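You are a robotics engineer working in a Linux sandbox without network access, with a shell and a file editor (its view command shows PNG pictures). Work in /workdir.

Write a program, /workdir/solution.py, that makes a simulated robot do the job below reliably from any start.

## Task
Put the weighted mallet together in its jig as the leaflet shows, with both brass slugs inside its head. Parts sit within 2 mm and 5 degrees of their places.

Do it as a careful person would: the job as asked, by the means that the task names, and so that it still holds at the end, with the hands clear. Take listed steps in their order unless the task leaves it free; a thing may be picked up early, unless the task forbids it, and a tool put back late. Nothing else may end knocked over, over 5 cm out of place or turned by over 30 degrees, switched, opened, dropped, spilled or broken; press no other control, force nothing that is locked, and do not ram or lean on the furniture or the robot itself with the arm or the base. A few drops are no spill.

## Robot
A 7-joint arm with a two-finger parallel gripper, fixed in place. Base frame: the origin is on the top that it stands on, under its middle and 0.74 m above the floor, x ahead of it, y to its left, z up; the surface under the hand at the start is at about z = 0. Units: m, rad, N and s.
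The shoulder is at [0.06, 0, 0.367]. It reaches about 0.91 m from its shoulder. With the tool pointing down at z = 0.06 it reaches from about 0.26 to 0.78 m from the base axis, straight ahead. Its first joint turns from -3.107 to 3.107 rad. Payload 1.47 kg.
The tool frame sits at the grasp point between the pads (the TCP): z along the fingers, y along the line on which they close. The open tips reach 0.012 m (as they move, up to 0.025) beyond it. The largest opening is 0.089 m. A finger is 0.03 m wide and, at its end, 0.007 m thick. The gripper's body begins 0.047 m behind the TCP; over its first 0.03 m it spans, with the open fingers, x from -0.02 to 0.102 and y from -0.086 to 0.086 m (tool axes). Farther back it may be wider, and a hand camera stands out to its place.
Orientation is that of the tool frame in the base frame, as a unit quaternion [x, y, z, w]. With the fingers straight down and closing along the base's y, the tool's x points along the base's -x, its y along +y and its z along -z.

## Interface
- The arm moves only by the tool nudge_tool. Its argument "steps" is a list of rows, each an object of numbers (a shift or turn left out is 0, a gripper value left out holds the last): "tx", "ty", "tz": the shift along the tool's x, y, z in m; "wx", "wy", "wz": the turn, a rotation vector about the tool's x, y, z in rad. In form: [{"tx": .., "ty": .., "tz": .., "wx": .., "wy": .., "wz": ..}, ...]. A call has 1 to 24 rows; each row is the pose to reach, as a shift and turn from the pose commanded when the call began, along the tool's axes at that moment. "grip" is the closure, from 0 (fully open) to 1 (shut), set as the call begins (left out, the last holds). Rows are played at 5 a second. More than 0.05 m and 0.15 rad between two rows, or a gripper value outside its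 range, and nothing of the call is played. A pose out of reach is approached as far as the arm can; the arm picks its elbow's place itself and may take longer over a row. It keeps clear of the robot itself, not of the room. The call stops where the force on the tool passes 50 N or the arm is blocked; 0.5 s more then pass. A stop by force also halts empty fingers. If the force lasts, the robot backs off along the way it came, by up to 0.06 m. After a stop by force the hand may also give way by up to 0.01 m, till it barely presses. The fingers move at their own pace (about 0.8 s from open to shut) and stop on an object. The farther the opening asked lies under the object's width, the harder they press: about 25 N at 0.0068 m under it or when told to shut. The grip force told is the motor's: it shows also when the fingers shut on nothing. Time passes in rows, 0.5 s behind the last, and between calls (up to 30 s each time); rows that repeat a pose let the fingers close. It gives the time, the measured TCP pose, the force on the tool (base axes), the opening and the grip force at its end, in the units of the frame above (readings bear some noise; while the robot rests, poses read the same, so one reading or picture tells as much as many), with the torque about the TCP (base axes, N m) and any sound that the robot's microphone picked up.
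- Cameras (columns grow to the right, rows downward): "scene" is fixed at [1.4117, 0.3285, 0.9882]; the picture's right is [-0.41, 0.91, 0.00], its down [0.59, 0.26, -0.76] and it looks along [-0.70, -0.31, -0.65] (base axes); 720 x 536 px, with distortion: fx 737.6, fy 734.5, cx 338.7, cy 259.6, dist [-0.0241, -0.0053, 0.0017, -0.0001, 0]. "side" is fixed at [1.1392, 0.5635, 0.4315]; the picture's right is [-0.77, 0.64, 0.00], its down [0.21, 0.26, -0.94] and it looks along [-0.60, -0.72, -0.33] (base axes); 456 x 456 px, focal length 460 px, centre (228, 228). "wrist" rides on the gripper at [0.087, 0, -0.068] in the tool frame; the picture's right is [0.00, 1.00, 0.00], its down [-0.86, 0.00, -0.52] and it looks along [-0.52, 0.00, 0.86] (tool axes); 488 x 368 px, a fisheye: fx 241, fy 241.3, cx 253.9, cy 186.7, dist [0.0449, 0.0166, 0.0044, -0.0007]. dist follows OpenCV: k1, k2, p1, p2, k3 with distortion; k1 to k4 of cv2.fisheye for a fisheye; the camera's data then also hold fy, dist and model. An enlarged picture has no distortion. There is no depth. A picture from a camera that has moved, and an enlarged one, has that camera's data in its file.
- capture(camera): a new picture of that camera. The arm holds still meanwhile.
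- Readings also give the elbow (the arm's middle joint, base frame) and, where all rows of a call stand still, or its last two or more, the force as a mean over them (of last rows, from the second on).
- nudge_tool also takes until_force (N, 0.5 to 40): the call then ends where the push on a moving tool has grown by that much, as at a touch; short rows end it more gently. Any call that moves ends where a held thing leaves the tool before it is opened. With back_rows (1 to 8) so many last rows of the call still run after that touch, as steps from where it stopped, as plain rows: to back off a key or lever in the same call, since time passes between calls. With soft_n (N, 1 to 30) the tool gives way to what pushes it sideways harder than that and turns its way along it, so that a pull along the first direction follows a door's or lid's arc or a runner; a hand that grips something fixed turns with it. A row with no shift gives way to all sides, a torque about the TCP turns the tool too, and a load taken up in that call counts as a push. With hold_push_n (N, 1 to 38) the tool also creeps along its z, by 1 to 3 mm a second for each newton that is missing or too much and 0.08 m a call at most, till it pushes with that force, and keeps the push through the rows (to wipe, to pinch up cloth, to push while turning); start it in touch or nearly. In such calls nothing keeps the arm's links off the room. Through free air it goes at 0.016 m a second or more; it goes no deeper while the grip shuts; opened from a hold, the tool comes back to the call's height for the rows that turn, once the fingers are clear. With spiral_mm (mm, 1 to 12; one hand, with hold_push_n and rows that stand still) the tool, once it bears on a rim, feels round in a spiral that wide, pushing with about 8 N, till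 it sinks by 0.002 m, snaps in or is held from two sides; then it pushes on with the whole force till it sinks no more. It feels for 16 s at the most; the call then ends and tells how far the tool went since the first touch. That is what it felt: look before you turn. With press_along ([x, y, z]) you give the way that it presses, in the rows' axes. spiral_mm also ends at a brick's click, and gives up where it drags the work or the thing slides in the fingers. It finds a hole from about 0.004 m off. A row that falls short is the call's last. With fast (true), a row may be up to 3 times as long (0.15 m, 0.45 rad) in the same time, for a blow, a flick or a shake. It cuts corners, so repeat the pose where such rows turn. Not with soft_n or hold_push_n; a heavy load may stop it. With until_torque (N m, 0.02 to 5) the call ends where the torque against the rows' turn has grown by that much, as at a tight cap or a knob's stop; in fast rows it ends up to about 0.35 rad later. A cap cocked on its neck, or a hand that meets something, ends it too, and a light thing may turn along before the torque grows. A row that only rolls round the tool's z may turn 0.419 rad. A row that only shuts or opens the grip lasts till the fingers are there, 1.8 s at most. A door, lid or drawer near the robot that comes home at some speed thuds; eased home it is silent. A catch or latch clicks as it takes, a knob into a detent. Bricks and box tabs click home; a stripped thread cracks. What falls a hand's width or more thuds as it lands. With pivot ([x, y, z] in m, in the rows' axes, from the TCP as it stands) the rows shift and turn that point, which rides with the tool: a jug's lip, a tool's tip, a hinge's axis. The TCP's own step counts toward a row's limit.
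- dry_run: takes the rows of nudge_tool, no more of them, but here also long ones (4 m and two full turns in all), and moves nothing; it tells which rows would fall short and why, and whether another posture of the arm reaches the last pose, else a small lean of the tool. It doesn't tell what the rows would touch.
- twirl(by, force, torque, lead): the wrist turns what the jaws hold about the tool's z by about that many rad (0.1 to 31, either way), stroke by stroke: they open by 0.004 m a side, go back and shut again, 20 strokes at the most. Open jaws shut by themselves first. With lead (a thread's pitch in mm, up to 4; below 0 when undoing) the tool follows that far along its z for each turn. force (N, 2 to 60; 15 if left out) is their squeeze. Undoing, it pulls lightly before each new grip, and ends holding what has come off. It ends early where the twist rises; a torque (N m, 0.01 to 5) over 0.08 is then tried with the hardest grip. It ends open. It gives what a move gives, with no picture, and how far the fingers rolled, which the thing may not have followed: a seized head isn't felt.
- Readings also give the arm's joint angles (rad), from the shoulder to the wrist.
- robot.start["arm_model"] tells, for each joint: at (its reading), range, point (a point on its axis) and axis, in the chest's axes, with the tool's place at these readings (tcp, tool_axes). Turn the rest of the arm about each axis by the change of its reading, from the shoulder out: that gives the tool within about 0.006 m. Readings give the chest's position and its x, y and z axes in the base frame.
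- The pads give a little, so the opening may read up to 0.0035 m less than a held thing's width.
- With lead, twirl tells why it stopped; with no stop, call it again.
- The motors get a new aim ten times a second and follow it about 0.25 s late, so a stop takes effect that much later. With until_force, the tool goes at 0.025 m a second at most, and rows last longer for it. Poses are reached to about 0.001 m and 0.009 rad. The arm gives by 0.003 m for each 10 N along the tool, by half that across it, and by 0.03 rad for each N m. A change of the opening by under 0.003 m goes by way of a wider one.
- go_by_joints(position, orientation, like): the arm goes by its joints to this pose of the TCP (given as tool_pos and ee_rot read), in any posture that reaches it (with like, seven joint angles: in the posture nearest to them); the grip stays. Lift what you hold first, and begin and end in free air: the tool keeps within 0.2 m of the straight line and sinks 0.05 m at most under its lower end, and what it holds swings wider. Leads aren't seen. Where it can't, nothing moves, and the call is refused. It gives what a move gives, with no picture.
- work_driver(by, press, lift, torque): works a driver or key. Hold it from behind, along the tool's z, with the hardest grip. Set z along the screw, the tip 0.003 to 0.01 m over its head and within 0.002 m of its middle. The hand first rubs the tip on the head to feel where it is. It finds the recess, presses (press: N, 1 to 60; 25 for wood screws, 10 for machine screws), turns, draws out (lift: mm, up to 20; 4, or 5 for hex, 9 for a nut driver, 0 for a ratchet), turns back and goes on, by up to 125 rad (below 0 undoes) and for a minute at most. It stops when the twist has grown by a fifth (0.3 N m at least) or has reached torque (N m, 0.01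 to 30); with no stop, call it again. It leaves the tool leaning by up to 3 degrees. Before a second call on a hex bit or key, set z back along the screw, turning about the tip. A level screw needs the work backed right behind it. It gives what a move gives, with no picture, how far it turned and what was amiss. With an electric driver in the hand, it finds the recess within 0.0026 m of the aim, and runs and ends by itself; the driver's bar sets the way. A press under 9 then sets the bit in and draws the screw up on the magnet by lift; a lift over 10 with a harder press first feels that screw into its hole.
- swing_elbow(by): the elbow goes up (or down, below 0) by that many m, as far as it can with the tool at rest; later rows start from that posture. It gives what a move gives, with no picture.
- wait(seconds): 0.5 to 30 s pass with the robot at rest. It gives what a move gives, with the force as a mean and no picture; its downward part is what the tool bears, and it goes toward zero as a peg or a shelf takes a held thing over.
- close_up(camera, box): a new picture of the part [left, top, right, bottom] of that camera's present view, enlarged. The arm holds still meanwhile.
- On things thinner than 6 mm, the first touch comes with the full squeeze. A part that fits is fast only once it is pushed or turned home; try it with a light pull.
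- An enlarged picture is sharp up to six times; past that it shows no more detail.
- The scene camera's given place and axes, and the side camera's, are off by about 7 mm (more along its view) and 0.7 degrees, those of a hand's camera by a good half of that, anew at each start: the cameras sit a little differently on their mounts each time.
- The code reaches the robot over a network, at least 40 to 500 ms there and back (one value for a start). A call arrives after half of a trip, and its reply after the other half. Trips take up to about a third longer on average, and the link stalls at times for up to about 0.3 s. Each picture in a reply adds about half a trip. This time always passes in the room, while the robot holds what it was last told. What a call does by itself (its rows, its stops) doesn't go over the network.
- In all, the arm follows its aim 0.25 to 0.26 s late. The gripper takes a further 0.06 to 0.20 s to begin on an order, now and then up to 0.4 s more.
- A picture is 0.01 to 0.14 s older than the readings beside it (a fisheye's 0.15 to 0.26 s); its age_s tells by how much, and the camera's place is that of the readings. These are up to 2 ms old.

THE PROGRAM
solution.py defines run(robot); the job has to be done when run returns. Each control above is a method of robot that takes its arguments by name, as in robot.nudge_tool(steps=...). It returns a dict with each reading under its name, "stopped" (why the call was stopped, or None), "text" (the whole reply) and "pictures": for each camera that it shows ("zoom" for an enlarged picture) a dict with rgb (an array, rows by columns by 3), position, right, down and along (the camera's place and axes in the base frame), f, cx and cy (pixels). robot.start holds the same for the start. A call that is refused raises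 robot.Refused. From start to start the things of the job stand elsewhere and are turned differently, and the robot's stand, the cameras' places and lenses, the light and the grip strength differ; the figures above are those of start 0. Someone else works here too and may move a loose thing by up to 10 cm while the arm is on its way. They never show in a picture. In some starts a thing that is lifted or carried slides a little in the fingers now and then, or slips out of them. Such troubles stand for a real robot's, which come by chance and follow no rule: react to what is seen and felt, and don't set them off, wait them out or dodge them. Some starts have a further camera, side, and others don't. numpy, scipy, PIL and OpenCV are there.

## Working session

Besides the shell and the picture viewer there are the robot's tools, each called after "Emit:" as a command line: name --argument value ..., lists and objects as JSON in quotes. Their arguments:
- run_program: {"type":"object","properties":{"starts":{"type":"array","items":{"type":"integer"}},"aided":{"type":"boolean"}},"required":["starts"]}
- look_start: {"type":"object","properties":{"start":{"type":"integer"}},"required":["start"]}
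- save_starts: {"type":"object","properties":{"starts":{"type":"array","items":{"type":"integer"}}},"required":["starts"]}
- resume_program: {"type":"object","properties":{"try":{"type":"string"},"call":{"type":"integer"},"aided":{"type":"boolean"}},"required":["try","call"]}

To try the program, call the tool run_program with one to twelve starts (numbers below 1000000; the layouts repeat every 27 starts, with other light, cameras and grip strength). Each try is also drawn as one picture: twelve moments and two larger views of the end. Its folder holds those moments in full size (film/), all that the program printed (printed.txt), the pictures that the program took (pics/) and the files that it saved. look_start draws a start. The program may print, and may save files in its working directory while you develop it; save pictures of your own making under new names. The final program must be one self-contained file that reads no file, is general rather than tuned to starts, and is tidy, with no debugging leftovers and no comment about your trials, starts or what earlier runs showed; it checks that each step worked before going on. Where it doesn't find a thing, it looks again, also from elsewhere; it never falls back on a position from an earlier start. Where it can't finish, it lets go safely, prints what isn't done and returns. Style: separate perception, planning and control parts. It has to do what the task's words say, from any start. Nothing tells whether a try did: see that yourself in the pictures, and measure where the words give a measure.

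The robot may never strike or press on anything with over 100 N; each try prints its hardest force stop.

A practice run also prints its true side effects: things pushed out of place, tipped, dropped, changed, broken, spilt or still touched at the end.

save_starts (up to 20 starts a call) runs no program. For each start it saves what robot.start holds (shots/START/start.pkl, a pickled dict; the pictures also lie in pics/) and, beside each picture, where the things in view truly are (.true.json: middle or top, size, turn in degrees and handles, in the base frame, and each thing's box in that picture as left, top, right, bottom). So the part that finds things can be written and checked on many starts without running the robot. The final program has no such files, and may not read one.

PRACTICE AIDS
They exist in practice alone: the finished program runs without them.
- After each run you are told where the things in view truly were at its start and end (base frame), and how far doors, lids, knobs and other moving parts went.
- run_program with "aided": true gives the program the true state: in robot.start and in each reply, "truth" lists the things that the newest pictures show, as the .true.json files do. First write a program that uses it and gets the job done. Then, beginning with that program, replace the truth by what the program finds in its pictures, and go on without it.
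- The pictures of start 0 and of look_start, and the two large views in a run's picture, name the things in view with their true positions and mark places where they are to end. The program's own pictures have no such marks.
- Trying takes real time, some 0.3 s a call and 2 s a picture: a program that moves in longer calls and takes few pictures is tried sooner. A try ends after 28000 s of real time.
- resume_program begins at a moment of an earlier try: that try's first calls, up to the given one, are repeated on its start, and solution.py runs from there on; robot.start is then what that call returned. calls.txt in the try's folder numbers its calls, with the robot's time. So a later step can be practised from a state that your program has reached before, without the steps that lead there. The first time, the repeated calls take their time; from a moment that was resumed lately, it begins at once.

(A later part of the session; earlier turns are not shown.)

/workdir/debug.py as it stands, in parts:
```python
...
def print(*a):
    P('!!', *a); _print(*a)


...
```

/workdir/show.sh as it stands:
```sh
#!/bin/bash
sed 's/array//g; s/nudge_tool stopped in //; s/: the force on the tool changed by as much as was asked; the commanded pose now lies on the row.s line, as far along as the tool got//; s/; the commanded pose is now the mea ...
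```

```bash
cd /workdir; cat src/i_job.py
```

```text
# =============================================================================
# The job
# =============================================================================

@dataclass(eq=False)
class Step:
    """One part of the mallet."""
    name: str
    shape: Shape
    place: tuple            # in the jig's frame
    depth: float            # how deep the hand puts it in
    force: float            # how hard it may be pushed
    mate: Shape = None      # what it joins
    drop: float = 0.0       # how far it slides on by itself


SIDES = (('right', -1), ('left', 1))
CORE_Y = HOLE_Y + 0.0004    # the cores are set at the outer end of their play, which leaves the handle most room
STEPS = [Step('lower cheek', CHEEK, (0, 0, 0.02), 0.008, 10),
         *(Step(f'{end} {side} dowel', DOWEL, (a * HOLE_X, b * HOLE_Y, 0.04), 0.016, 14, CHEEK)
           for side, b in SIDES for end, a in (('front', -1), ('rear', 1))),
         *(Step(f'{side} core', CORE, (0, b * CORE_Y, 0.04), 0.04, 12, CHEEK) for side, b in SIDES),
         *(Step(f'{side} slug', SLUG, (0, b * CORE_Y, 0.0395), 0.011, 10, CORE, drop=0.013) for side, b in SIDES),
         Step('handle', HANDLE, (NECK_TO_MIDDLE, 0, 0.04), 0.024, 14),
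         Step('upper cheek', CHEEK, (0, 0, 0.06), 0.016, 15)]
TALLEST_PART = 0.068
MATE_PLAY = 0.0007


class Scout:
    """Takes the hand's camera to where it sees what is wanted."""

    def __init__(self, hand):
        self.hand, self.arm, self.eyes, self.planner, self.world = hand, hand.arm, hand.eyes, hand.planner, hand.world

    def look_at(self, point, heights, unlike=()):
        """Goes to where the camera sees the point, turned away from the poses in unlike; gives the view or None."""
        def cost(lookout):
            turned = min([gap(lookout.pose, pose)[1] for pose in unlike] + [1.6])
            return lookout.cost + 0.6 * distance_of(self.arm.joints, lookout.joints) - 3 * turned

        for lookout in sorted(self.planner.lookouts(point, heights), key=cost)[:4]:
            with suppress(OutOfReach):
                self.hand.travel(lookout.pose, lookout.joints)
                if self.arm.opening < FULL_OPENING - 0.005:
                    self.arm.set_opening(FULL_OPENING)
                return self.eyes.wide()
        return None

    def look_round(self, point, heights, count):
        """Views of a point from several sides."""
        visited = []
        for _ in range(count):
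            view = self.look_at(point, heights, visited)
            if view is None:
                return
            visited.append(self.arm.pose)
            yield view

    def survey(self):
        """Finds the jig and what stands round it, and learns how the hand's camera sits."""
        world, eyes, arm = self.world, self.eyes, self.arm
        self.hand.move([shifted(arm.pose, Z * max(0.335 - arm.pose[2, 3], 0.0))], 0.02)
        if world.jig is None:
            self._spot_jig()
        is_plain, views = eyes.spot_backdrop(eyes.overviews), []
        for view in self.look_round(moved(world.jig, (0.06, 0, 0.02)), (0.4, 0.45), 4):
            eyes.sight_jig(view)
            eyes.scan(eyes.corrected(view))
            views.append(view)
            is_plain = is_plain or eyes.spot_backdrop(eyes.overviews + [eyes.corrected(view) for view in views])
        eyes.overviews += [eyes.corrected(view) for view in views]
        is_plain = eyes.spot_backdrop(views + [eyes.first['scene']])
        world.backdrop_doubt, world.cruise_level = 0.008 if is_plain else 0.03, TALLEST_PART + 0.004
        for view in self.look_round(moved(world.jig, (0, 0, 0.02)), (0.19,), 3):
            eyes.sight_jig(view)
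            eyes.scan(eyes.corrected(view))
        if eyes.mount_doubt > 0.002:
            raise Trouble('the jig could not be measured')

    def _spot_jig(self):
        """Finds the jig in the first pictures or, failing that, from high above the bench."""
        eyes = self.eyes
        if eyes.spot_jig(eyes.overviews):
            return
        for angle in np.array([0, 45, -45, 90, -90]) * DEG:
            view = self.look_at(moved(flat_pose(*SHOULDER[:2], 0, angle), 0.42 * X), (0.42, 0.47))
            if view and eyes.spot_jig([view, eyes.wide('scene')]):
                return
        raise Trouble('the jig is not to be seen')

    def find(self, shape):
        """The loose parts of this shape, those nearest to the jig's head first; searches if none is known."""
        world = self.world
        if not world.loose_of(shape):
            places = [thing.position for thing in world.gone if thing.shape is shape]
            self.search(shape, places[-1] if places else world.jig[:3, 3])
        return sorted(world.loose_of(shape), key=lambda thing: np.linalg.norm(thing.position - world.jig[:3, 3]))

    def search(self, shape, start):
        """Looks for one more part of this shape, first about the start and then all over the bench."""
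        world, eyes = self.world, self.eyes
        missing, examined = world.missing(shape), []
        for view in self._sweep(start * (1, 1, 0) + Z * 0.015, 0.3 if shape is HANDLE else 0.25):
            eyes.scan(view)
            for place in eyes.suspects(shape, view)[:3]:
                if world.missing(shape) == missing and all(np.linalg.norm(place - other) > 0.03 for other in examined):
                    examined.append(place)
                    self.examine(shape, place)
            if world.missing(shape) < missing:
                return
        raise Trouble(f'the {shape.name} is not to be seen')

    def _sweep(self, start, height):
        """Views of the start from two sides, those of the fixed cameras, and then views of the rest of the bench."""
        unseen = self.eyes.bench_points()
        views = itertools.chain(self.look_round(start, (height, height + 0.08), 2),
                                (self.eyes.wide(camera) for camera in self.eyes.first if camera != 'wrist'))
        for _ in range(40):
            view = next(views, None)
            if view is None and len(unseen):
                point = unseen[np.linalg.norm(unseen - start, axis=1).argmin()]
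                unseen = unseen[np.linalg.norm(unseen - point, axis=1) > 0.05]
                view = self.look_at(point, (0.25, 0.33))
            if view and len(unseen):
                is_close = np.linalg.norm(unseen - view.eye, axis=1) < 0.45
                unseen = unseen[~(is_close & view.shows(unseen, self.world.blinds(), border=25))]
            if view:
                yield view

    def examine(self, shape, place):
        """Looks from several sides at what may be a part; if it is one, it is entered."""
        views = []
        for _ in self.look_round(place, (0.25, 0.32) if shape is HANDLE else (0.19, 0.26), 4):
            views += filter(None, [self.eyes.around(shape, place)])
            thing = self.eyes.fallen(shape, place, views) if len(views) > 2 else None
            if thing:
                self.world.loose.append(thing)
                return


class Job:
    def __init__(self, robot):
        self.world, arm = World(), Arm(robot)
        kinematics = Kinematics(robot.start)
        self.eyes = Eyes(robot, arm, kinematics, self.world)
        self.planner = Planner(kinematics, self.world)
        self.hand = Hand(arm, self.eyes, self.planner, self.world)
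        self.scout = Scout(self.hand)
        self.done = {}          # for each step that is done, its part

    def run(self):
        self.persist('jig', self.scout.survey, tries=3)
        for step in STEPS:
            self.persist(step.name, lambda: self.build(step))

    def persist(self, name, action, tries=14):
        for _ in range(tries):
            try:
                self.hand.back_out()
                return action()
            except Trouble as trouble:
                print(f'{name}: {trouble}')
        raise Trouble(f'gave up on the {name}')

    def finish(self):
        """Leaves the hand empty and clear of the work."""
        with suppress(Trouble):
            self.persist('hand', self._clear_hand, tries=3)
        left = [step.name for step in STEPS if step not in self.done]
        print(f'Not done: {", ".join(left)}.' if left else 'The mallet is put together.')

    def _clear_hand(self):
        if self.hand.load:
            self.hand.lay_aside()
        if self.world.jig is not None:
            self.scout.look_at(moved(self.world.jig, (0.06, 0, 0.02)), (0.3, 0.4))

    def seat_of(self, step):
        return self.world.jig @ pose_of(step.place)

    def berth_of(self, step):
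        """Where the hand lets go of a part: at its seat, moved by as much as its mate was seen to be."""
        leads = [thing.position - self.seat_of(other)[:3, 3] for other, thing in self.done.items()
                 if other.shape is step.mate and other.place[1] * step.place[1] >= 0]
        lead = np.clip(sum(leads, np.zeros(3)), -MATE_PLAY, MATE_PLAY) * (1, 1, 0)
        return Berth(shifted(self.seat_of(step), lead + Z * step.drop), step.depth + ENTRY_GAP)

    def build(self, step):
        """Puts one part in, and ends only when it has been seen to be home."""
        if self.world.fallen:
            self.account_for(self.world.fallen, step)
        if step in self.done:
            return
        berth = self.berth_of(step)
        if not self.hand.load:
            self.fetch(step.shape, berth)
        if not self.hand.insert(step, berth):
            self.hand.lay_aside()
            raise Trouble(f'the {step.shape.name} does not go in as it is held')
        if not self.confirm(step):
            self.account_for(self.world.fallen, step)
        if step not in self.done:
            raise Trouble(f'the {step.shape.name} is not home')

    def confirm(self, step):
        """Looks whether a step's part is home; if so, the step is done."""
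        pose = self.eyes.seated(step.shape, self.seat_of(step))
        if pose is not None and is_home(step.shape, pose, self.seat_of(step)):
            self.enter(step, Thing(step.shape, pose))
        return step in self.done

    def enter(self, step, thing):
        self.done[step], self.world.fallen = thing, None
        self.world.built.append(thing)

    def account_for(self, fallen, step):
        """Finds a part that has left the hand: in a seat that is open to it, or else lying somewhere."""
        world, shape = self.world, fallen.shape
        alike = itertools.takewhile(lambda other: other.shape is shape, STEPS[STEPS.index(step):])
        near = [other for other in alike if other not in self.done and gap(self.seat_of(other), fallen.pose)[0] < 0.13]
        if near:
            middle = np.mean([self.seat_of(other)[:3, 3] for other in near], 0)
            for _ in self.scout.look_round(middle, (0.17, 0.22), 3):
                if any(self.confirm(other) for other in near):
                    return
        known = world.loose_of(shape)
        self.scout.search(shape, fallen.position)
        world.fallen = None
        thing = next(thing for thing in world.loose_of(shape) if thing not in known)
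        for other in near:
            if is_home(shape, thing.pose, self.seat_of(other)):
                world.loose.remove(thing)
                self.enter(other, thing)

    def fetch(self, shape, berth):
        """Ends with a part of this shape in the hand, held so that it can be put down at the berth."""
        for _ in range(6):
            thing, pick, spot = self.choose(shape, berth)
            if self.hand.take(thing, pick):
                if not spot:
                    return
                if not self.hand.put_down(spot):
                    self.hand.lay_aside()
                    break
        raise Trouble(f'the {shape.name} could not be taken')

    def choose(self, shape, berth):
        """A part, the way to take it, and the spot on which it has to be taken anew, if it has."""
        for thing in self.scout.find(shape):
            plan, spot = self.planner.move(thing, berth), None
            if not plan:
                plan, spot = self.planner.detour(thing, berth, self.eyes.is_bench)
            if plan:
                return thing, plan[0], spot
        self.planner.barred.clear()
        self.world.forget(self.scout.find(shape)[0])
        raise Trouble(f'there is no way to take the {shape.name}')


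def run(robot):
    job = Job(robot)
    try:
        job.run()
    except Trouble as trouble:
        print(f'Stopped: {trouble}.')
    finally:
        job.finish()
```

```bash
cd /workdir; ls runs | tail -40; sed -n 100,130p runs/036_start83/calls.txt | cut -c1-400
```

```text
030_start36
031_start36
032_start36
033_start5
034_start14
034_start16
034_start32
034_start36
034_start54
034_start55
034_start56
034_start57
034_start61
034_start62
034_start65
034_start66
035_start58
035_start59
035_start60
035_start63
035_start64
035_start67
035_start69
035_start71
035_start72
035_start73
035_start92
035_start93
036_start120
036_start81
036_start82
036_start83
036_start84
036_start85
036_start87
036_start88
036_start89
036_start91
036_start94
036_start95
100 125.8 s nudge_tool
101 127.5 s nudge_tool
102 128.9 s nudge_tool
103 131.1 s nudge_tool
104 133.6 s go_by_joints
105 134.6 s wait
106 134.7 s dry_run
107 137.1 s nudge_tool
108 138.0 s nudge_tool
109 140.8 s nudge_tool
110 141.7 s nudge_tool
111 142.7 s nudge_tool
112 143.7 s nudge_tool
113 146.5 s nudge_tool
114 147.5 s nudge_tool
115 148.5 s nudge_tool
116 149.5 s nudge_tool
117 152.5 s nudge_tool
118 153.5 s nudge_tool
119 154.4 s nudge_tool
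120 155.4 s nudge_tool
121 158.6 s nudge_tool
122 160.8 s nudge_tool
123 161.8 s nudge_tool
124 162.7 s go_by_joints
125 163.8 s wait
126 163.9 s dry_run
127 165.7 s nudge_tool
128 166.7 s nudge_tool
129 169.8 s nudge_tool
130 171.8 s nudge_tool
```

```bash
cd /workdir; ls runs/036_start83 runs/036_start83/pics | head -40; ./show.sh 036_start83 250 | sed -n 19,60p; cat debug.py | head -120
```

```text
runs/036_start83:
calls.txt
dbg.txt
film
film.png
log.pkl
pics
printed.txt
solution.py

runs/036_start83/pics:
000_scene.json
000_scene.png
000_side.json
000_side.png
000_wrist.json
000_wrist.png
005_wrist.json
005_wrist.png
006_zoom.json
006_zoom.png
007_zoom.json
007_zoom.png
008_zoom.json
008_zoom.png
009_zoom.json
009_zoom.png
010_zoom.json
010_zoom.png
011_zoom.json
011_zoom.png
012_zoom.json
012_zoom.png
014_zoom.json
014_zoom.png
015_zoom.json
015_zoom.png
016_zoom.json
016_zoom.png
017_zoom.json
83 101s take dowel True tilt 0 w 9.8 cost 0.3 
89 112s release at -18.8 -39.1 40.4 F -0.9 -0.1 2.8
92 115s seated dowel True sup 0.99 n 79 0.6 0.3 0.7 -0.3 2.9 -0. 
97 120s measure True sup 1.00 n 75 e -0.8 0.2 0. 
103 131s take dowel True tilt 0 w 10.0 cost 0.4 
109 141s stop row 11 F -0.4 0.2 0.4
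113 146s stop row 11 F -0.4 -0.2 0.9
117 152s stop row 12 F 0.2 0.1 1.0
121 159s !! rear right dowel: the arm fell short of its aim
122 161s !! rear right dowel: the arm fell short of its aim
129 170s release at 18. -40.2 39.8 F -1.1 0.7 3.5
132 174s seated dowel False sup 0.00 n 78 0. 0. 0. 0. 0. 0.
137 178s seated dowel False sup 0.00 n 81 0. 0. 0. 0. 0. 0.
138 178s seated dowel False sup 0.00 n 87 0. 0. 0. 0. 0. 0.
139 178s seated dowel False sup 0.29 n 84 0. -0. -2.6 305.7 295.4 0.2
143 183s seated dowel False sup 0.00 n 84 0. 0. 0. 0. 0. 0.
144 183s seated dowel False sup 0.00 n 81 0. 0. 0. 0. 0. 0.
145 183s seated dowel False sup 0.00 n 85 0. 0. 0. 0. 0. 0.
149 188s seated dowel False sup 0.00 n 65 0. 0. 0. 0. 0. 0.
150 188s seated dowel False sup 0.00 n 66 0. 0. 0. 0. 0. 0.
151 188s seated dowel False sup 0.00 n 65 0. 0. 0. 0. 0. 0.
154 191s suspects wrist dowel 0.589 -0.035
166 203s fallen dowel True sup 0.94 n 214 jig 77.9 -167.4 5. tilt 90 e 0.3 0.2 0. true tilt 90 cpu 2.3
166 203s !! rear right dowel: the dowel is not home
170 211s scan wrist cpu 0.2 +dowel0.59 -0.035LYING e0.3 0.2 0. 
171 211s measure True sup 0.99 n 119 e 0.7 0.1 0. 
177 221s take dowel True tilt 20 w 10.2 cost 0.3 
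184 232s release at 19.3 -39.3 40.4 F -0.7 0.4 2.6
187 236s seated dowel True sup 1.00 n 56 0.6 1.2 0.3 -12.6 2.2 -0. 
193 244s measure True sup 0.99 n 75 e -0.2 0.3 0. 
199 254s take dowel True tilt 0 w 9.9 cost 0.6 
206 266s release at -18.8 38. 39.7 F 0.3 -0.4 0.4
209 269s seated dowel True sup 0.99 n 81 0.3 0.8 1.1 -2.4 -2.6 0. 
215 275s measure True sup 1.00 n 75 e -0.6 -0.3 0. 
221 286s take dowel True tilt 0 w 9.9 cost 0.7 
228 298s release at 16.8 38.5 39.4 F -0.1 -0.8 0. 
231 301s seated dowel True sup 1.00 n 80 0.1 -0.3 0.5 -3.5 -2.5 -0. 
236 306s measure True sup 1.00 n 396 e 0. 0.1 -0. 
242 317s take core True tilt 0 w 47.9 cost 0.4 
245 320s held sup 0.92 n 293 -0.4 -0.4 0. -5.2 e -0.1 0.8 0.4
248 322s held sup 0.94 n 294 -0.1 0.1 0.4 0.4 e -0.2 0.7 0.2
252 329s held sup 0.89 n 168 0.3 0.3 -0.6 -0.5 e -0.3 0.3 0.4


# ---- development only
import time as _time, pickle as _pickle, traceback as _tb
np.set_printoptions(precision=1, suppress=True, linewidth=200)
_S = dict(t=0.0, truth=[], n=0, log=[], pics=0)


class _Spy:
    def __init__(self, robot):
        self._r = robot; self.start = robot.start; self.Refused = robot.Refused; self._see(robot.start)
    def _see(self, r):
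        _S['t'] = r.get('time', _S['t']); _S['truth'] = r.get('truth') or _S['truth']
    def __getattr__(self, name):
        def call(**kw):
            _S['n'] += 1
            try: r = getattr(self._r, name)(**kw)
            except self.Refused as e:
                P('REFUSED', name, e, [np.round(v, 3).tolist() for v in kw.values()] if name == 'go_by_joints' else '', 'from', _S['job'].hand.arm.pose[:3,3].round(3).tolist(), _S['job'].hand.arm.joints.round(3).tolist()); raise
            self._see(r)
            if r.get('stopped'): P('   stop', name, r['stopped'], 'F', r.get('ft_force'))
            if 'would fall short' in r: P('   dry', r['would fall short'][:150])
            for k in r:
                if 'sound' in k or 'hear' in k or 'microphone' in k: P('   SOUND', k, r[k])
            return r
        return call


def P(*a):
    with open('dbg.txt', 'a') as f: _print(f"[{_S['n']} {_S['t']:.0f}s]", *a, file=f)


_print = print
def print(*a):
    P('!!', *a); _print(*a)


def _err(shape, pose):
    c = [np.array(t['centre']) for t in _S['truth'] if t['name'].split()[-1] == shape.name]
    return min(((pose[:3, 3] - p) * 1e3 for p in c), key=np.linalg.norm) if c else None


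def _wrap(owner, name, after):
    old = owner[name] if isinstance(owner, dict) else getattr(owner, name)
    def new(*a, **k):
        t = _time.process_time(); r = old(*a, **k); _S['cpu'] = _time.process_time() - t
        after(r, *a, **k); return r
    if isinstance(owner, dict): owner[name] = new
    else: setattr(owner, name, new)


def _lastfit(r, shape, guess, views, *a, **k):
    _S['fit', shape.name] = _S['last'] = (r, guess, views)
def _fs(shape=None):
    f = _S.get(('fit', shape.name) if shape else 'last', (Fit(None),))[0]; return 'sup %.2f n %d' % (f.support, f.count)
def _keep(tag, shape):
    if ('fit', shape.name) not in _S: return
    fit, guess, views = _S['fit', shape.name]
    _S['log'].append(dict(tag=tag, n=_S['n'], shape=shape.name, guess=guess, pose=fit.pose, views=[(v.given_pose, v.pose, [(b.pose, b.half, b.rounding) for b in v.blinds], v.focal) for v in views],
                          tint=np.median(_S['job'].eyes.tints['wrist'], 0), tool=_S['job'].hand.arm.pose, truth=_S['truth'],
                          world=[(b.pose, b.half, b.rounding) for b in _S['job'].world.blinds()]))
def _scan(r, eyes, view):
    now = {id(t): t for t in eyes.world.things() if t not in eyes.world.built}; old = _S.get('known', {})
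    new = [f'+{t.shape.name}{t.position[:2].round(3).tolist()}{"" if abs(t.pose[2,2])>.9 else "LYING"} e{_err(t.shape, t.pose)}' for k, t in now.items() if k not in old]
    new += [f'-{t.shape.name}' for k, t in old.items() if k not in now and k != _S.get('taken')]
    _S['known'] = now
    if new: P('scan', view.camera, 'cpu %.1f' % _S['cpu'], ' '.join(new))
def _take(r, hand, thing, pick):
    if r: _S['taken'] = id(thing)
    P('take', thing.shape.name, r, 'tilt %.0f' % (np.arccos(min(-pick.path[2][2, 2], 1)) / DEG), 'w %.1f' % (hand.arm.opening * 1e3), 'cost %.1f' % pick.cost, 'tight' * (pick.hold.play < 0.005))
def _held(r, eyes, shape, in_hand):
    _keep('held', shape); P('  held', _fs(shape), None if r is None else (twist_to(in_hand, r)[[0, 1, 2, 4]] * 1e3, 'e', _err(shape, eyes.arm.pose @ r)))
def _seated(r, eyes, shape, pose):
    if shape is not SLUG: _keep('seated', shape)
    P('  seated', shape.name, r is not None, *(() if shape is SLUG else (_fs(shape), twist_to(pose, _S['fit', shape.name][0].pose) * 1e3)))
def _measure(r, eyes, thing, wide):
    _keep('measure', thing.shape); P('  measure', r, _fs(thing.shape), 'e', _err(thing.shape, thing.pose))
def _fallen(r, eyes, shape, place, views):
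    w = eyes.world
    if ('fit', shape.name) in _S:
        _S['fit', shape.name] = (_S['ff'], pose_of(place), views); _keep('fallen', shape)
        _S['log'][-1]['things'] = [(t.shape.name, t.pose, t.doubt, t in w.built) for t in w.things()]; _S['log'][-1]['fix'] = (w.jig, w.leaflet, w.wall)
    f = _S['ff']; t = [t for t in _S['truth'] if t['name'].endswith(shape.name)]
    t = min(t, key=lambda t: np.linalg.norm(t['centre'] - place)) if t else {}
    P('  fallen', shape.name, r is not None, 'sup %.2f n %d' % (f.support, f.count), 'jig', (inverse(w.jig) @ f.pose)[:3, 3] * 1e3, 'tilt %.0f' % (np.arccos(abs(f.pose[2, 2])) / DEG), 'e', _err(shape, f.pose), 'true tilt', t.get('tilt'), 'cpu %.1f' % _S['cpu'])
def _backdrop(r, eyes, views):
    w = eyes.world; l = inverse(w.jig) @ w.leaflet; a = inverse(w.jig) @ w.wall if w.wall is not None else np.eye(4)
    P('backdrop', r, _fs(), 'leaflet', (l[:2, 3] * 1e3), round(yaw_of(l) / DEG), 'e', _err(LEAFLET, w.leaflet @ pose_of((0, 0, .133))), 'wall', round(np.linalg.norm(a[:2, 3]), 3), round(yaw_of(a) / DEG), 'cpu %.1f' % _S['cpu'])
_wrap(globals(), 'fit_outline', _lastfit)
_wrap(globals(), 'fit_held', lambda r, shape, guess, tool, views, w: _lastfit(r, shape, guess, views))
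_wrap(Eyes, 'scan', _scan); _wrap(Hand, 'take', _take); _wrap(Eyes, 'held', _held); _wrap(Eyes, 'seated', _seated); _wrap(Eyes, 'measure', _measure); _wrap(Eyes, 'spot_backdrop', _backdrop)
_wrap(Eyes, 'sight_jig', lambda r, e, v: P('sight', r, _fs(), twist_to(np.eye(4), e.mount) * 1e3, 'jig', e.world.jig[:2, 3] * 1e3, '%.2f' % (yaw_of(e.world.jig) / DEG), 'doubt %.1f' % (e.mount_doubt * 1e3)))
_wrap(Job, '__init__', lambda r, job, robot: _S.update(job=job))
_wrap(globals(), 'fit_fallen', lambda r, *a: _S.update(ff=r)); _wrap(Eyes, 'fallen', _fallen)
_wrap(Eyes, 'suspects', lambda r, e, shape, v: P('  suspects', v.camera, shape.name, [p[:2].round(3).tolist() for p in r[:4]]))
_wrap(Planner, 'detour', lambda r, p, thing, *a: P('  detour', thing.shape.name, r[0] is not None, 'cpu %.0f' % _S['cpu']))
_old_open = Arm.set_opening
def _open(arm, opening):
    job = _S['job']
    if job.hand.load and opening > 0:
        P('  release at', (inverse(job.world.jig) @ arm.pose @ job.hand.load.pose)[:3, 3] * 1e3, 'F', arm.force)
    _old_open(arm, opening)
Arm.set_opening = _open
DROPS = 0.0
_rng = None
_old_bring = Hand.bring
def _bring(hand, berth):
    """test only: lose the part somewhere on its way"""
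    global _rng
    _rng = _rng or np.random.default_rng(int(abs(hand.world.jig[0, 3]) * 1e7) % 100000)
    key = ('dropped', len(_S['job'].done))
    if key not in _S and _rng.random() < DROPS:
        _S[key] = True
        place = hand.access_to(berth)
        if place:
            share = min(_rng.uniform(0, 1.25), 1)
            route = hand.planner.route(hand.arm.joints, place.joints, hand.balls())
            if route is not None:
                nodes = np.vstack([hand.arm.joints, route]); d = np.r_[0, np.cumsum(distance_of(nodes[1:], nodes[:-1]))]
                q = np.array([np.interp(share * d[-1], d, nodes[:, k]) for k in range(7)])
```

```bash
cd /workdir; grep -n -E "^\[(10[3-9]|11[0-9]|12[0-9]) " runs/036_start83/dbg.txt | cut -c1-400; ls runs/036_start83/film; cat runs/036_start83/printed.txt | cut -c1-300 | head -30
```

```text
23:[103 131s] take dowel True tilt 0 w 10.0 cost 0.4 
24:[109 141s]    stop nudge_tool stopped in row 11: the force on the tool changed by as much as was asked; the commanded pose now lies on the row's line, as far along as the tool got F [-0.4, 0.2, 0.4]
25:[113 146s]    stop nudge_tool stopped in row 11: the force on the tool changed by as much as was asked; the commanded pose now lies on the row's line, as far along as the tool got F [-0.4, -0.2, 0.9]
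26:[117 152s]    stop nudge_tool stopped in row 12: the force on the tool changed by as much as was asked; the commanded pose now lies on the row's line, as far along as the tool got F [0.2, 0.1, 1.0]
27:[121 159s] !! rear right dowel: the arm fell short of its aim
28:[122 161s] !! rear right dowel: the arm fell short of its aim
29:[129 170s]   release at [ 18.  -40.2  39.8] F [-1.1  0.7  3.5]
00_0s.png
01_26s.png
02_56s.png
03_78s.png
04_101s.png
05_131s.png
06_179s.png
07_221s.png
08_275s.png
09_342s.png
10_448s.png
11_547s.png
rear right dowel: the arm fell short of its aim
rear right dowel: the arm fell short of its aim
rear right dowel: the dowel is not home
The mallet is put together.
```

```bash
cd /workdir; cat src/g_planning.py
```

```text
# =============================================================================
# Planning: holds, ways in and out, routes and places to look from
# =============================================================================

GRASP_PLAY, TIGHT_PLAY, RELEASE_PLAY = 0.007, 0.003, 0.004
GRIP_STATIONS = {CHEEK: (0, 0.018, -0.018, 0.035, -0.035), CORE: (0, 0.008, -0.008), DOWEL: (0, 0.016, -0.016),
                 SLUG: (0, 0.006, -0.006, 0.01, -0.01, 0.014, -0.014), HANDLE: (0, -0.01, 0.015, 0.03)}
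POST_STATIONS = (0, 0.006, -0.006, 0.012, -0.012)
PAD_POINTS = grid(np.linspace(-PAD_HALF_WIDTH, PAD_HALF_WIDTH, 15), [0], np.linspace(-PAD_LENGTH, 0, 19))
SELF_MARGIN = 0.011     # the robot does not go nearer to its own stand than about this


@dataclass(eq=False)
class Hold:
    pose: np.ndarray        # of the tool, in the part's frame
    width: float
    play: float             # between each finger and the part, when they are open
    cost: float = 0.0
    is_square: bool = True  # the pads lie flat on the part

    @property
    def opening(self):
        return self.width + 2 * self.play


@dataclass(eq=False)
class Access:
    """A way for the hand to come to a part at its berth, or to bring it there."""
    hold: Hold
    part: np.ndarray        # the part's pose, in the one of its like turns that the hold refers to
    path: np.ndarray        # the tool's poses: hovering, at the entry, at the berth
    joints: np.ndarray      # when hovering
    cost: float

    def path_to(self, tool):
        """The path as it is for a tool that ends at this pose."""
        return np.array([shifted(tool, pose[:3, 3] - self.path[2, :3, 3]) for pose in self.path])


@dataclass
class Lookout:
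    pose: np.ndarray
    joints: np.ndarray
    cost: float


def holds_of(shape, pose, awkward=False):
    """Holds for a part that rests in this pose, the best first.

    awkward adds those for a tight spot: with little play, leaning sideways, or by a rod's two ends.
    """
    up = upmost_axis(pose)
    is_post = shape.is_round and up[2] != 0
    axes = [Y] if is_post else [axis for axis in np.eye(3) if not axis @ up and shape.extent(axis) < 0.07
                                and (awkward or not (shape.is_round and axis[2]))]
    sides = (1,) if sum(up @ same[:3, :3] @ up > 0.99 for same in shape.turns) > 1 else (1, -1)
    deepest = shape.extent(up) - (0.0013 if shape.is_round else 0.0025)
    depths = {min(depth, deepest) for depth in ((0.0105, 0.021, 0.032) if is_post else (0.0105, 0.0215))}
    stances = [(tilt * DEG, 0) for tilt in range(-70, 71, 10)]
    if awkward and not shape.is_round:
        stances += itertools.product((0, -20 * DEG, 20 * DEG), np.array([15, -15, 22, -22]) * DEG)
    holds = [_hold(shape, up, axis * side, *stance, depth, station)
             for axis, side, stance, depth, station in itertools.product(
                 axes, sides, stances, depths, POST_STATIONS if is_post else GRIP_STATIONS[shape])]
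    holds = list(filter(None, holds))
    if awkward:
        holds += [replace(hold, play=TIGHT_PLAY, cost=hold.cost + 1) for hold in holds if hold.is_square]
    return sorted(holds, key=lambda hold: hold.cost)


def _hold(shape, up, across, tilt, roll, depth, station):
    """The hold with the fingers closing along across, and their lowest corner so deep under the part's top."""
    along = np.abs(np.cross(across, up))
    width, height, length = (shape.extent(axis) for axis in (across, up, along))
    rotation = np.column_stack([np.cross(across, -up), across, -up]) @ turn(Y * tilt) @ turn(X * roll)
    width = width * np.cos(roll) + 0.4 * height * abs(np.sin(roll))
    tip = tip_reach(width)
    pad = (PAD_POINTS + Z * tip) @ rotation.T
    level = height / 2 - depth - (pad @ up).min() + (width / 2 + GRASP_PLAY + 0.004) * abs(np.sin(roll))
    beside = pad[pad @ up + level < height / 2]
    if not len(beside):
        return None
    middle = beside.mean(0)
    pose = pose_of(up * level + along * (station - middle @ along) - across * (middle @ across), rotation)
    steps = np.linspace(-0.5, 0.5, 57)
    face = (np.outer(steps * shape.size[2], Z) if shape.is_round and not across[2] else
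            grid(steps[::4] * min(length, 0.14), steps[::4] * height) @ np.array([along, up]))
    x, _, z = moved(inverse(pose), face).T
    border = 0.001 if shape.is_round and not up[2] else 0.0025
    contact = face[(np.abs(x) < PAD_HALF_WIDTH - border) & (z < tip - border) & (z > tip - PAD_LENGTH)]
    extent = np.sqrt(12 * contact.var(0).sum()) if len(contact) > 2 else 0
    body = min(np.min(box.distance(moved(pose, BODY_BALLS[:, :3])) - BODY_BALLS[:, 3]) for box in shape.boxes)
    if extent < 0.0045 or body < 0:
        return None
    cost = (0.6 * (tilt / (30 * DEG)) ** 2 + 0.008 / extent + 30 * abs(station) + 12 * abs(roll)
            + 0.3 * (depth > 0.03) + 1.0 * (depth < 0.011 and not shape.is_round))
    return Hold(pose, width, GRASP_PLAY, cost, not roll)


def between(poses, step=0.012):
    """Poses in small steps along straight lines through these, which are all turned alike."""
    return np.array([shifted(a, (b[:3, 3] - a[:3, 3]) * share) for a, b in zip(poses, poses[1:])
                     for share in np.linspace(0, 1, int(gap(a, b)[0] / step) + 2)])


class Planner:
    def __init__(self, kinematics, world):
        self.kinematics, self.world = kinematics, world
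        self.stand = Room(STAND)
        self.barred = []        # poses of the tool at which something has failed
        self.random = np.random.default_rng(0)

    # ---- taking a part and putting it down

    def access(self, shape, berth, hold, room, near):
        """The best way for the hand to be at the berth with this hold, coming from the posture near; or None."""
        parts = berth.pose @ np.array(shape.turns)
        tools = parts @ hold.pose
        wrists = tools[:, :3, 3] - 0.247 * tools[:, :3, 2]
        possible = (tools[:, 2, 2] < -0.3) & (np.linalg.norm(wrists - SHOULDER, axis=1) < 0.73)
        possible[possible] = [not self._is_barred(tool) for tool in tools[possible]]
        hand = np.vstack([finger_balls(hold.width), hand_balls(hold.opening)])
        if possible.any():
            possible[possible] = room.for_hand(tools[possible], hand, 0.001) > 0
        if not possible.any():
            return None
        parts, tools = parts[possible], tools[possible]
        numbers, joints = self.kinematics.postures(tools)
        costs = (self.kinematics.strain(joints) + 0.5 * distance_of(near, joints)
                 + self._tightness(tools, hand, room)[numbers])
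        loaded = np.vstack([hand_balls(hold.opening), part_balls(shape, inverse(hold.pose))])
        paths, best = {}, None
        for k in np.argsort(costs):
            number = numbers[k]
            if best and costs[k] > best.cost - 0.2:
                break
            if number not in paths:
                paths[number] = self._way_out(tools[number], berth.rise, hand, loaded, room)
            hover = None if paths[number] is None else self._follow(paths[number], joints[k], loaded, room)
            if hover is not None:
                cost = (costs[k] + max(np.diff(self.kinematics.strain(np.array([joints[k], hover])))[0], 0)
                        + self._tightness(between(paths[number]), hand, room).max()
                        - self._tightness(tools[[number]], hand, room)[0])
                if not best or cost < best.cost:
                    best = Access(hold, parts[number], paths[number], hover, cost)
        return best

    def _is_barred(self, tool):
        return any(is_near(tool, pose, 0.006, 8 * DEG) for pose in self.barred)

    def _tightness(self, tools, hand, room):
        """A cost for coming near to things, and a higher one for coming near to the robot's stand."""
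        return (150 * np.maximum(0.004 - room.for_hand(tools, hand, -1), 0)
                + 800 * np.maximum(SELF_MARGIN - self.stand.for_hand(tools, hand, -1), 0))

    def _way_out(self, tool, rise, hand, loaded, room):
        """Hovering pose, entry and berth for the tool; from the entry it goes up or back along the fingers."""
        entry = shifted(tool, Z * rise)
        if room.for_hand(between([tool, entry], 0.005), hand).min() < 0:
            return None
        options = []
        for way in (Z, unit(Z - tool[:3, 2]), -tool[:3, 2]):
            line = np.tile(entry, (22, 1, 1))
            line[:, :3, 3] += np.outer(np.arange(22) * 0.008, way)
            is_open = np.cumprod(room.for_hand(line, loaded) > 0).astype(bool)
            is_free = room.for_hand(line, loaded, room.cruise_floor) > CRUISE_MARGIN + 0.003
            if np.any(is_open & is_free):
                end = np.argmax(is_open & is_free)
                options.append((self._tightness(line[:end + 1], hand, room).max() + 0.02 * end, line[end]))
            if tool[2, 2] < -0.999:
                break
        return np.array([min(options, key=lambda option: option[0])[1], entry, tool]) if options else None

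    def _follow(self, path, joints, loaded, room):
        """The posture at the hovering end of a path, given the one at its berth; None if the arm can't follow."""
        postures, reached = self.kinematics.solve(path, np.tile(joints, (len(path), 1)), rounds=9)
        works = (reached.all() and np.abs(postures - joints).max() < 0.9
                 and room.for_arm(self.kinematics, postures).min() > 0
                 and room.for_cruise(self.kinematics, postures[:1], loaded)[0] > 0)
        return postures[0] if works else None

    def berth_of(self, thing):
        """The berth of a loose thing: it has to rise till it is free of what it lies on or in."""
        rises = np.arange(0.008, 0.06, 0.002)
        room = Room.of(self.world, but=[thing]).for_hand(np.array([shifted(thing.pose, Z * rise) for rise in rises]),
                                                         part_balls(thing.shape, np.eye(4)))
        return Berth(thing.pose, rises[np.argmax(room > 0.002)])

    def move(self, thing, berth, holds=None, but=()):
        """The best pair of accesses for taking a thing and putting it down at the berth, or None."""
        room, source = Room.of(self.world, but=[thing, *but]), self.berth_of(thing)
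        best, lowest = None, np.inf
        for hold in holds or holds_of(thing.shape, thing.pose):
            if hold.cost > lowest - 1.5:
                break
            place = self.access(thing.shape, berth, replace(hold, play=RELEASE_PLAY), room, facing(berth.pose))
            if place and hold.cost + place.cost < lowest:
                pick = self.access(thing.shape, source, hold, room, place.joints)
                if pick and hold.cost + pick.cost + place.cost < lowest:
                    best, lowest = (pick, place), hold.cost + pick.cost + place.cost
        return best

    def detour(self, thing, berth, is_bench):
        """For a part that can't go straight to the berth: a move to a free spot, and the spot.

        If possible it is laid so that it can go on from there. Else it is only got out of its corner,
        and if it lies on its side it is tipped so far that it will topple flat.
        """
        shape, room, source = thing.shape, Room.of(self.world, but=[thing]), self.berth_of(thing)
        holds = holds_of(shape, thing.pose, awkward=True)
        can_take = functools.cache(lambda hold: self.access(shape, source, hold, room, facing(thing.pose)))
        if not any(map(can_take, holds)):
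            return None, None
        present = shape.rest_of(thing.pose)
        legs = [(True, shape.rests[shape is DOWEL]), (False, present)]
        if present[2, 2] < 0.5 and not shape.is_round:
            legs.insert(1, (False, turn(turn_of(present) / 2)))
        for is_last_leg, rest in legs:
            for spot in itertools.islice(self.free_spots(thing, rest, is_bench), 0, 60, 3):
                is_help = is_last_leg or gap(spot.pose, thing.pose)[0] > 0.07
                plan = is_help and self.move(thing, spot, filter(can_take, holds))
                if plan and (not is_last_leg or self.move(Thing(shape, spot.pose), berth, but=[thing])):
                    return plan, spot
        return None, None

    def free_spots(self, thing, rest, is_bench):
        """Berths on the bench for a part that rests so: in easy reach and away from all else, the nearest first."""
        room = Room.of(self.world, but=[thing])
        steps = np.arange(-0.6, 0.61, 0.04)
        places = grid(steps, steps) + SHOULDER[:2]
        places = places[np.abs(np.linalg.norm(places - SHOULDER[:2], axis=1) - 0.49) < 0.15]
        places = places[np.argsort(np.linalg.norm(places - thing.position[:2], axis=1))]
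        lying = pose_of(rotation=rest)
        balls = part_balls(thing.shape, lying) + (0, 0, 0, 0.025 + 0.015 * thing.shape.is_round)
        yaws = [0] if thing.shape.is_round and rest[2, 2] > 0.7 else np.array([0, 40, -40, 90, -90]) * DEG
        for (x, y), yaw in itertools.product(places, yaws):
            frame = flat_pose(x, y, -thing.shape.lowest(lying), yaw_of(thing.pose) + yaw)
            ground = moved(frame, balls[:, :3])[:, None] * (1, 1, 0) + circle(balls[0, 3] + 0.01, 0, 6)
            if room.for_hand(frame[None], balls, -1)[0] > 0 and is_bench(ground.reshape(-1, 3)).all():
                yield Berth(frame @ lying)

    # ---- getting about

    def route(self, start, goal, balls, but=()):
        """Postures from start to goal between which the joints can move evenly, or None."""
        room = Room.of(self.world, but)
        ends = np.array([start, goal])
        leeway = np.minimum(room.for_cruise(self.kinematics, ends, balls), 0) - 0.002

        def is_clear(a, b):
            line = np.linspace(nodes[a], nodes[b], int(distance_of(nodes[a], nodes[b]) / 0.015) + 3)
            allowed = min([0] + [leeway[k] for k in (a, b) if k < 2])
            return room.for_cruise(self.kinematics, line, balls).min() >= allowed

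        nodes = ends
        for scatter in (0, 0.15, 0.4, 0.8):
            extra = self._waypoints(start, goal, scatter)
            nodes = np.vstack([nodes, extra[room.for_cruise(self.kinematics, extra, balls) > 0.004]])
            lengths = distance_of(nodes[:, None], nodes) + 0.05
            checked = set()
            for _ in range(150):
                earlier = dijkstra(lengths, indices=0, return_predecessors=True)[1]
                if earlier[1] < 0:
                    break
                chain = [1]
                while chain[0]:
                    chain.insert(0, earlier[chain[0]])
                for edge in zip(chain, chain[1:]):
                    if edge not in checked and not is_clear(*edge):
                        lengths[edge] = lengths[edge[::-1]] = 0
                        break
                    checked.add(edge)
                else:
                    return nodes[chain[1:]]
        return None

    def stages(self, start, route):
        """The route cut into stages on each of which the tool keeps near a straight line."""
        def cut(a, b):
            places = self.kinematics.forward(np.linspace(a, b, 9))[0][:, :3, 3]
            if np.abs(places - np.linspace(places[0], places[-1], 9)).max() < 0.04 and np.abs(b - a).max() < 2.5:
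                return [b]
            return cut(a, (a + b) / 2) + cut((a + b) / 2, b)

        return np.array([stage for a, b in zip([start, *route], route) for stage in cut(a, b)])

    def _waypoints(self, start, goal, scatter):
        """Postures about the direct way, with the hand raised and drawn towards a middle reach."""
        shares, lifts, pulls = grid(np.linspace(0, 1, 5), (0.04, 0.1, 0.2, 0.32), (0, 0.5, 1)).T
        seeds = start + shares[:, None] * (goal - start) + scatter * self.random.normal(size=(len(shares), 7))
        tools = self.kinematics.forward(seeds)[0]
        outward = tools[:, :2, 3] - SHOULDER[:2]
        tools[:, :2, 3] += pulls[:, None] * (0.42 * unit(outward) - outward)
        tools[:, 2, 3] = np.maximum(tools[:, 2, 3], self.world.cruise_level + 0.01) + lifts
        return self.kinematics.solve(tools, seeds, rounds=8)[0]

    def lookouts(self, point, heights):
        """Poses of the empty hand and postures from which its camera sees the point, unhindered."""
        tools, balls = [], np.vstack([finger_balls(0), hand_balls(FULL_OPENING)])
        for height, yaw, tilt in itertools.product(heights, np.arange(0, 360, 20) * DEG, (0, -20 * DEG, 20 * DEG)):
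            camera = pose_of(rotation=turn(Z * yaw) @ TOOL_DOWN @ turn(Y * tilt)) @ CAMERA_MOUNT
            sight = camera[:3, :3] @ (0, 0.15, 1)
            camera[:3, 3] = point + sight * height / sight[2]
            if not hidden(camera[:3, 3], point[None], STAND + self.world.backdrop())[0]:
                tools.append(camera @ inverse(CAMERA_MOUNT))
        if not tools:
            return []
        tools = np.array(tools)
        numbers, joints = self.kinematics.postures(tools)
        if not len(numbers):
            return []
        costs = self.kinematics.strain(joints) + 4 * (1 + tools[numbers, 2, 2])
        is_free = Room.of(self.world).for_cruise(self.kinematics, joints, balls) > 0.005
        return [Lookout(tools[numbers[k]], joints[k], costs[k]) for k in np.flatnonzero(is_free)]


def distance_of(a, b):
    """About how far the hand travels between two postures."""
    return np.linalg.norm((a - b) * JOINT_WEIGHTS, axis=-1)


def facing(pose):
    """A plain posture that is turned towards a place."""
    x, y, _ = pose[:3, 3] - SHOULDER
    return np.array([np.arctan2(y, x), 0.3, 0, 2.2, 0, 0.9, 0])
```

```bash
cd /workdir; cat > solution.py <<'EOF'
def run(robot):
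    print(robot.start['text'])
    print(robot.start.get('truth'))
    robot.capture(camera='wrist')
    robot.close_up(camera='wrist', box=[190,130,320,260])
EOF
```

```text
(no output)
```

Emit:
resume_program --try "036_start83" --call 121 --aided true

```text
start 83: the program ran to its end; ended at 154 s after 2 calls; force stops 0; side effects: ml dowel1 is still touched; picture: runs/037_start83/film.png
truly, at the start (base frame, m): mallet cheek middle [0.733, -0.176, 0.008], turned -33.0 degrees; mallet cheek middle [0.778, -0.356, 0.008], turned 18.0 degrees; mallet core middle [0.737, -0.456, 0.012], turned 151.0 degrees; brass slug middle [0.585, 0.015, 0.012], turned 79.0 degrees; mallet core middle [0.633, -0.333, 0.012], turned 61.0 degrees; brass slug middle [0.233, 0.272, 0.012], turned 13.0 degrees; maple dowel middle [0.448, 0.11, 0.033], turned 141.0 degrees; maple dowel middle [0.415, 0.136, 0.033], turned 141.0 degrees; maple dowel middle [0.383, 0.162, 0.033], turned 141.0 degrees; maple dowel middle [0.35, 0.189, 0.033], turned 141.0 degrees; mallet handle middle [0.591, -0.466, 0.012], turned 124.0 degrees; dowel rack middle [0.399, 0.149, 0.011], turned 141.0 degrees; mallet leaflet middle [0.247, -0.355, 0.133], turned 135.0 degrees
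truly, at the end (base frame, m): mallet cheek middle [0.526, -0.208, 0.023], turned -45.0 degrees; mallet cheek middle [0.778, -0.356, 0.008], turned 18.0 degrees; mallet core middle [0.737, -0.456, 0.012], turned 151.0 degrees; brass slug middle [0.585, 0.015, 0.012], turned 79.0 degrees; mallet core middle [0.633, -0.333, 0.012], turned 61.0 degrees; brass slug middle [0.233, 0.272, 0.012], turned 13.0 degrees; maple dowel middle [0.566, -0.193, 0.04], turned 102.0 degrees; maple dowel middle [0.537, -0.167, 0.042], turned 107.0 degrees; maple dowel middle [0.383, 0.162, 0.033], turned 141.0 degrees; maple dowel middle [0.35, 0.189, 0.033], turned 141.0 degrees; mallet handle middle [0.591, -0.466, 0.012], turned 124.0 degrees; mallet leaflet middle [0.247, -0.355, 0.133], turned 135.0 degrees; dowel rack middle [0.399, 0.149, 0.011], turned 141.0 degrees
time: 153.5
tool_pos: [0.5355, -0.1661, 0.0729]
ee_rot: [0.991, -0.132, -0.012, 0.002]
ft_force: [1.1, -0.5, 0.5]
torque: [-0.01, 0.01, 0.0]
gripper_width: 0.0099
grip_force: 27.4
joint angles: [-0.314, 0.567, -0.019, 2.079, 0.003, 0.517, -0.07]
elbow: [0.2531, -0.0624, 0.5864]
joints allow a turn about the tool's z of: [3.84, -3.665]
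chest position: [-0.0, 0.0001, 0.367]
chest axes: [[1.0, 0.0, 0.0], [0.0, 1.0, 0.0], [0.0, 0.0, 1.0]]
stopped in row 10: the force on the tool changed by as much as was asked; the commanded pose now lies on the row's line, as far along as the tool got
[{'name': 'mallet cheek', 'centre': [0.526, -0.208, 0.023], 'size': [0.056, 0.125, 0.016], 'yaw': -45.0, 'tilt': 5, 'foot_top_z': [0.012, 0.033]}, {'name': 'mallet cheek', 'centre': [0.778, -0.356, 0.008], 'size': [0.056, 0.125, 0.016], 'yaw': 18.0, 'tilt': 0, 'foot_top_z': [0.0, 0.016]}, {'name': 'mallet core', 'centre': [0.737, -0.456, 0.012], 'size': [0.056, 0.048, 0.024], 'yaw': 151.0, 'tilt': 0, 'foot_top_z': [0.0, 0.024]}, {'name': 'brass slug', 'centre': [0.585, 0.015, 0.012], 'size': [0.018, 0.018, 0.023], 'yaw': 79.0, 'tilt': 0, 'foot_top_z': [0.0, 0.023]}, {'name': 'mallet core', 'centre': [0.633, -0.333, 0.012], 'size': [0.056, 0.048, 0.024], 'yaw': 61.0, 'tilt': 0, 'foot_top_z': [0.0, 0.024]}, {'name': 'brass slug', 'centre': [0.233, 0.272, 0.012], 'size': [0.018, 0.018, 0.023], 'yaw': 13.0, 'tilt': 0, 'foot_top_z': [0.0, 0.023]}, {'name': 'maple dowel', 'centre': [0.566, -0.193, 0.04], 'size': [0.01, 0.01, 0.056], 'yaw': 102.0, 'tilt': 4, 'foot_top_z': [0.012, 0.069]}, {'name': 'maple dowel', 'centre': [0.537, -0.167, 0.042], 'size': [0.01, 0.01, 0.056], 'yaw': 107.0, 'tilt': 8, 'foot_top_z': [0.014, 0.071]}, {'name': 'maple dowel', 'centre': [0.383, 0.162, 0.033], 'size': [0.01, 0.01, 0.056], 'yaw': 141.0, 'tilt': 0, 'foot_top_z': [0.005, 0.061]}, {'name': 'maple dowel', 'centre': [0.35, 0.189, 0.033], 'size': [0.01, 0.01, 0.056], 'yaw': 141.0, 'tilt': 0, 'foot_top_z': [0.005, 0.061]}, {'name': 'mallet handle', 'centre': [0.591, -0.466, 0.012], 'size': [0.287, 0.038, 0.024], 'yaw': 124.0, 'tilt': 0, 'foot_top_z':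 [0.0, 0.024]}, {'name': 'mallet leaflet', 'centre': [0.247, -0.355, 0.133], 'size': [0.42, 0.193, 0.265], 'yaw': 135.0, 'tilt': 0, 'foot_top_z': [0.0, 0.265]}, {'name': 'dowel rack', 'centre': [0.399, 0.149, 0.011], 'size': [0.17, 0.044, 0.022], 'yaw': 141.0, 'tilt': 0, 'foot_top_z': [0.0, 0.022]}]
```

```bash
cd /workdir; ls runs/037_start83/pics; ls runs/036_start83/pics | awk -F_ '$1>=90 && $1<=135' | grep png; cat mont.py
```

```text
147_wrist.json
147_wrist.png
148_zoom.json
148_zoom.png
091_wrist.png
092_zoom.png
111_zoom.png
115_wrist.png
116_zoom.png
import sys, cv2, numpy as np
def mont(files, out, cols, w=None, labels=True):
    ims = [cv2.imread(f) if isinstance(f, str) else f for f in files]
    if w: ims = [cv2.resize(i, (w, int(i.shape[0]*w/i.shape[1])), interpolation=cv2.INTER_AREA if w < i.shape[1] else cv2.INTER_CUBIC) for i in ims]
    H = max(i.shape[0] for i in ims); W = max(i.shape[1] for i in ims)
    rows = (len(ims)+cols-1)//cols
    M = np.zeros((rows*H, cols*W, 3), np.uint8)
    for k, i in enumerate(ims):
        y, x = k//cols*H, k%cols*W
        M[y:y+i.shape[0], x:x+i.shape[1]] = i
        if labels and isinstance(files[k], str):
            p = files[k].split('/')
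            cv2.putText(M, (p[-3] if p[0]=='shots' else '') + ' ' + p[-1][:-4], (x+3, y+14), 0, 0.45, (0,255,255), 1)
    cv2.imwrite(out, M)
if __name__ == '__main__':
    mont(sys.argv[4:], sys.argv[1], int(sys.argv[2]), int(sys.argv[3]) or None)
```

```bash
cd /workdir; ls runs/036_start83/pics | grep png | tr '\n' ' ' | cut -c1-2000; python3 mont.py v/tv.png 2 600 runs/037_start83/pics/147_wrist.png runs/037_start83/pics/148_zoom.png
```

```text
000_scene.png 000_side.png 000_wrist.png 005_wrist.png 006_zoom.png 007_zoom.png 008_zoom.png 009_zoom.png 010_zoom.png 011_zoom.png 012_zoom.png 014_zoom.png 015_zoom.png 016_zoom.png 017_zoom.png 022_wrist.png 023_zoom.png 027_wrist.png 028_zoom.png 032_wrist.png 033_zoom.png 037_wrist.png 038_zoom.png 042_wrist.png 043_zoom.png 047_wrist.png 048_zoom.png 053_wrist.png 054_zoom.png 065_zoom.png 066_wrist.png 070_zoom.png 071_wrist.png 074_zoom.png 075_wrist.png 085_zoom.png 086_wrist.png 091_wrist.png 092_zoom.png 111_zoom.png 115_wrist.png 116_zoom.png 157_zoom.png 161_wrist.png 162_zoom.png 163_zoom.png 165_zoom.png 168_wrist.png 169_zoom.png 170_zoom.png 171_zoom.png 174_wrist.png 175_zoom.png 176_zoom.png 177_zoom.png 181_wrist.png 184_wrist.png 185_zoom.png 189_wrist.png 190_zoom.png 193_wrist.png 194_zoom.png 199_wrist.png 200_zoom.png 218_zoom.png 223_wrist.png 224_zoom.png 242_zoom.png 247_wrist.png 249_zoom.png 266_zoom.png 271_wrist.png 272_zoom.png 281_zoom.png 284_zoom.png 289_zoom.png 294_zoom.png 299_wrist.png 300_zoom.png 311_zoom.png 314_zoom.png 318_zoom.png 326_zoom.png 332_wrist.png 333_zoom.png 349_zoom.png 354_wrist.png 355_zoom.png 372_zoom.png 376_wrist.png 377_zoom.png 378_zoom.png 389_zoom.png 390_wrist.png 393_zoom.png 394_wrist.png 399_zoom.png 400_wrist.png 408_zoom.png 409_wrist.png 417_zoom.png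 418_wrist.png 419_zoom.png 420_wrist.png 425_wrist.png 426_zoom.png 431_wrist.png 432_zoom.png 442_zoom.png 443_wrist.png 447_zoom.png 448_wrist.png 451_zoom.png 452_wrist.png 460_zoom.png 461_wrist.png 466_wrist.png 
```

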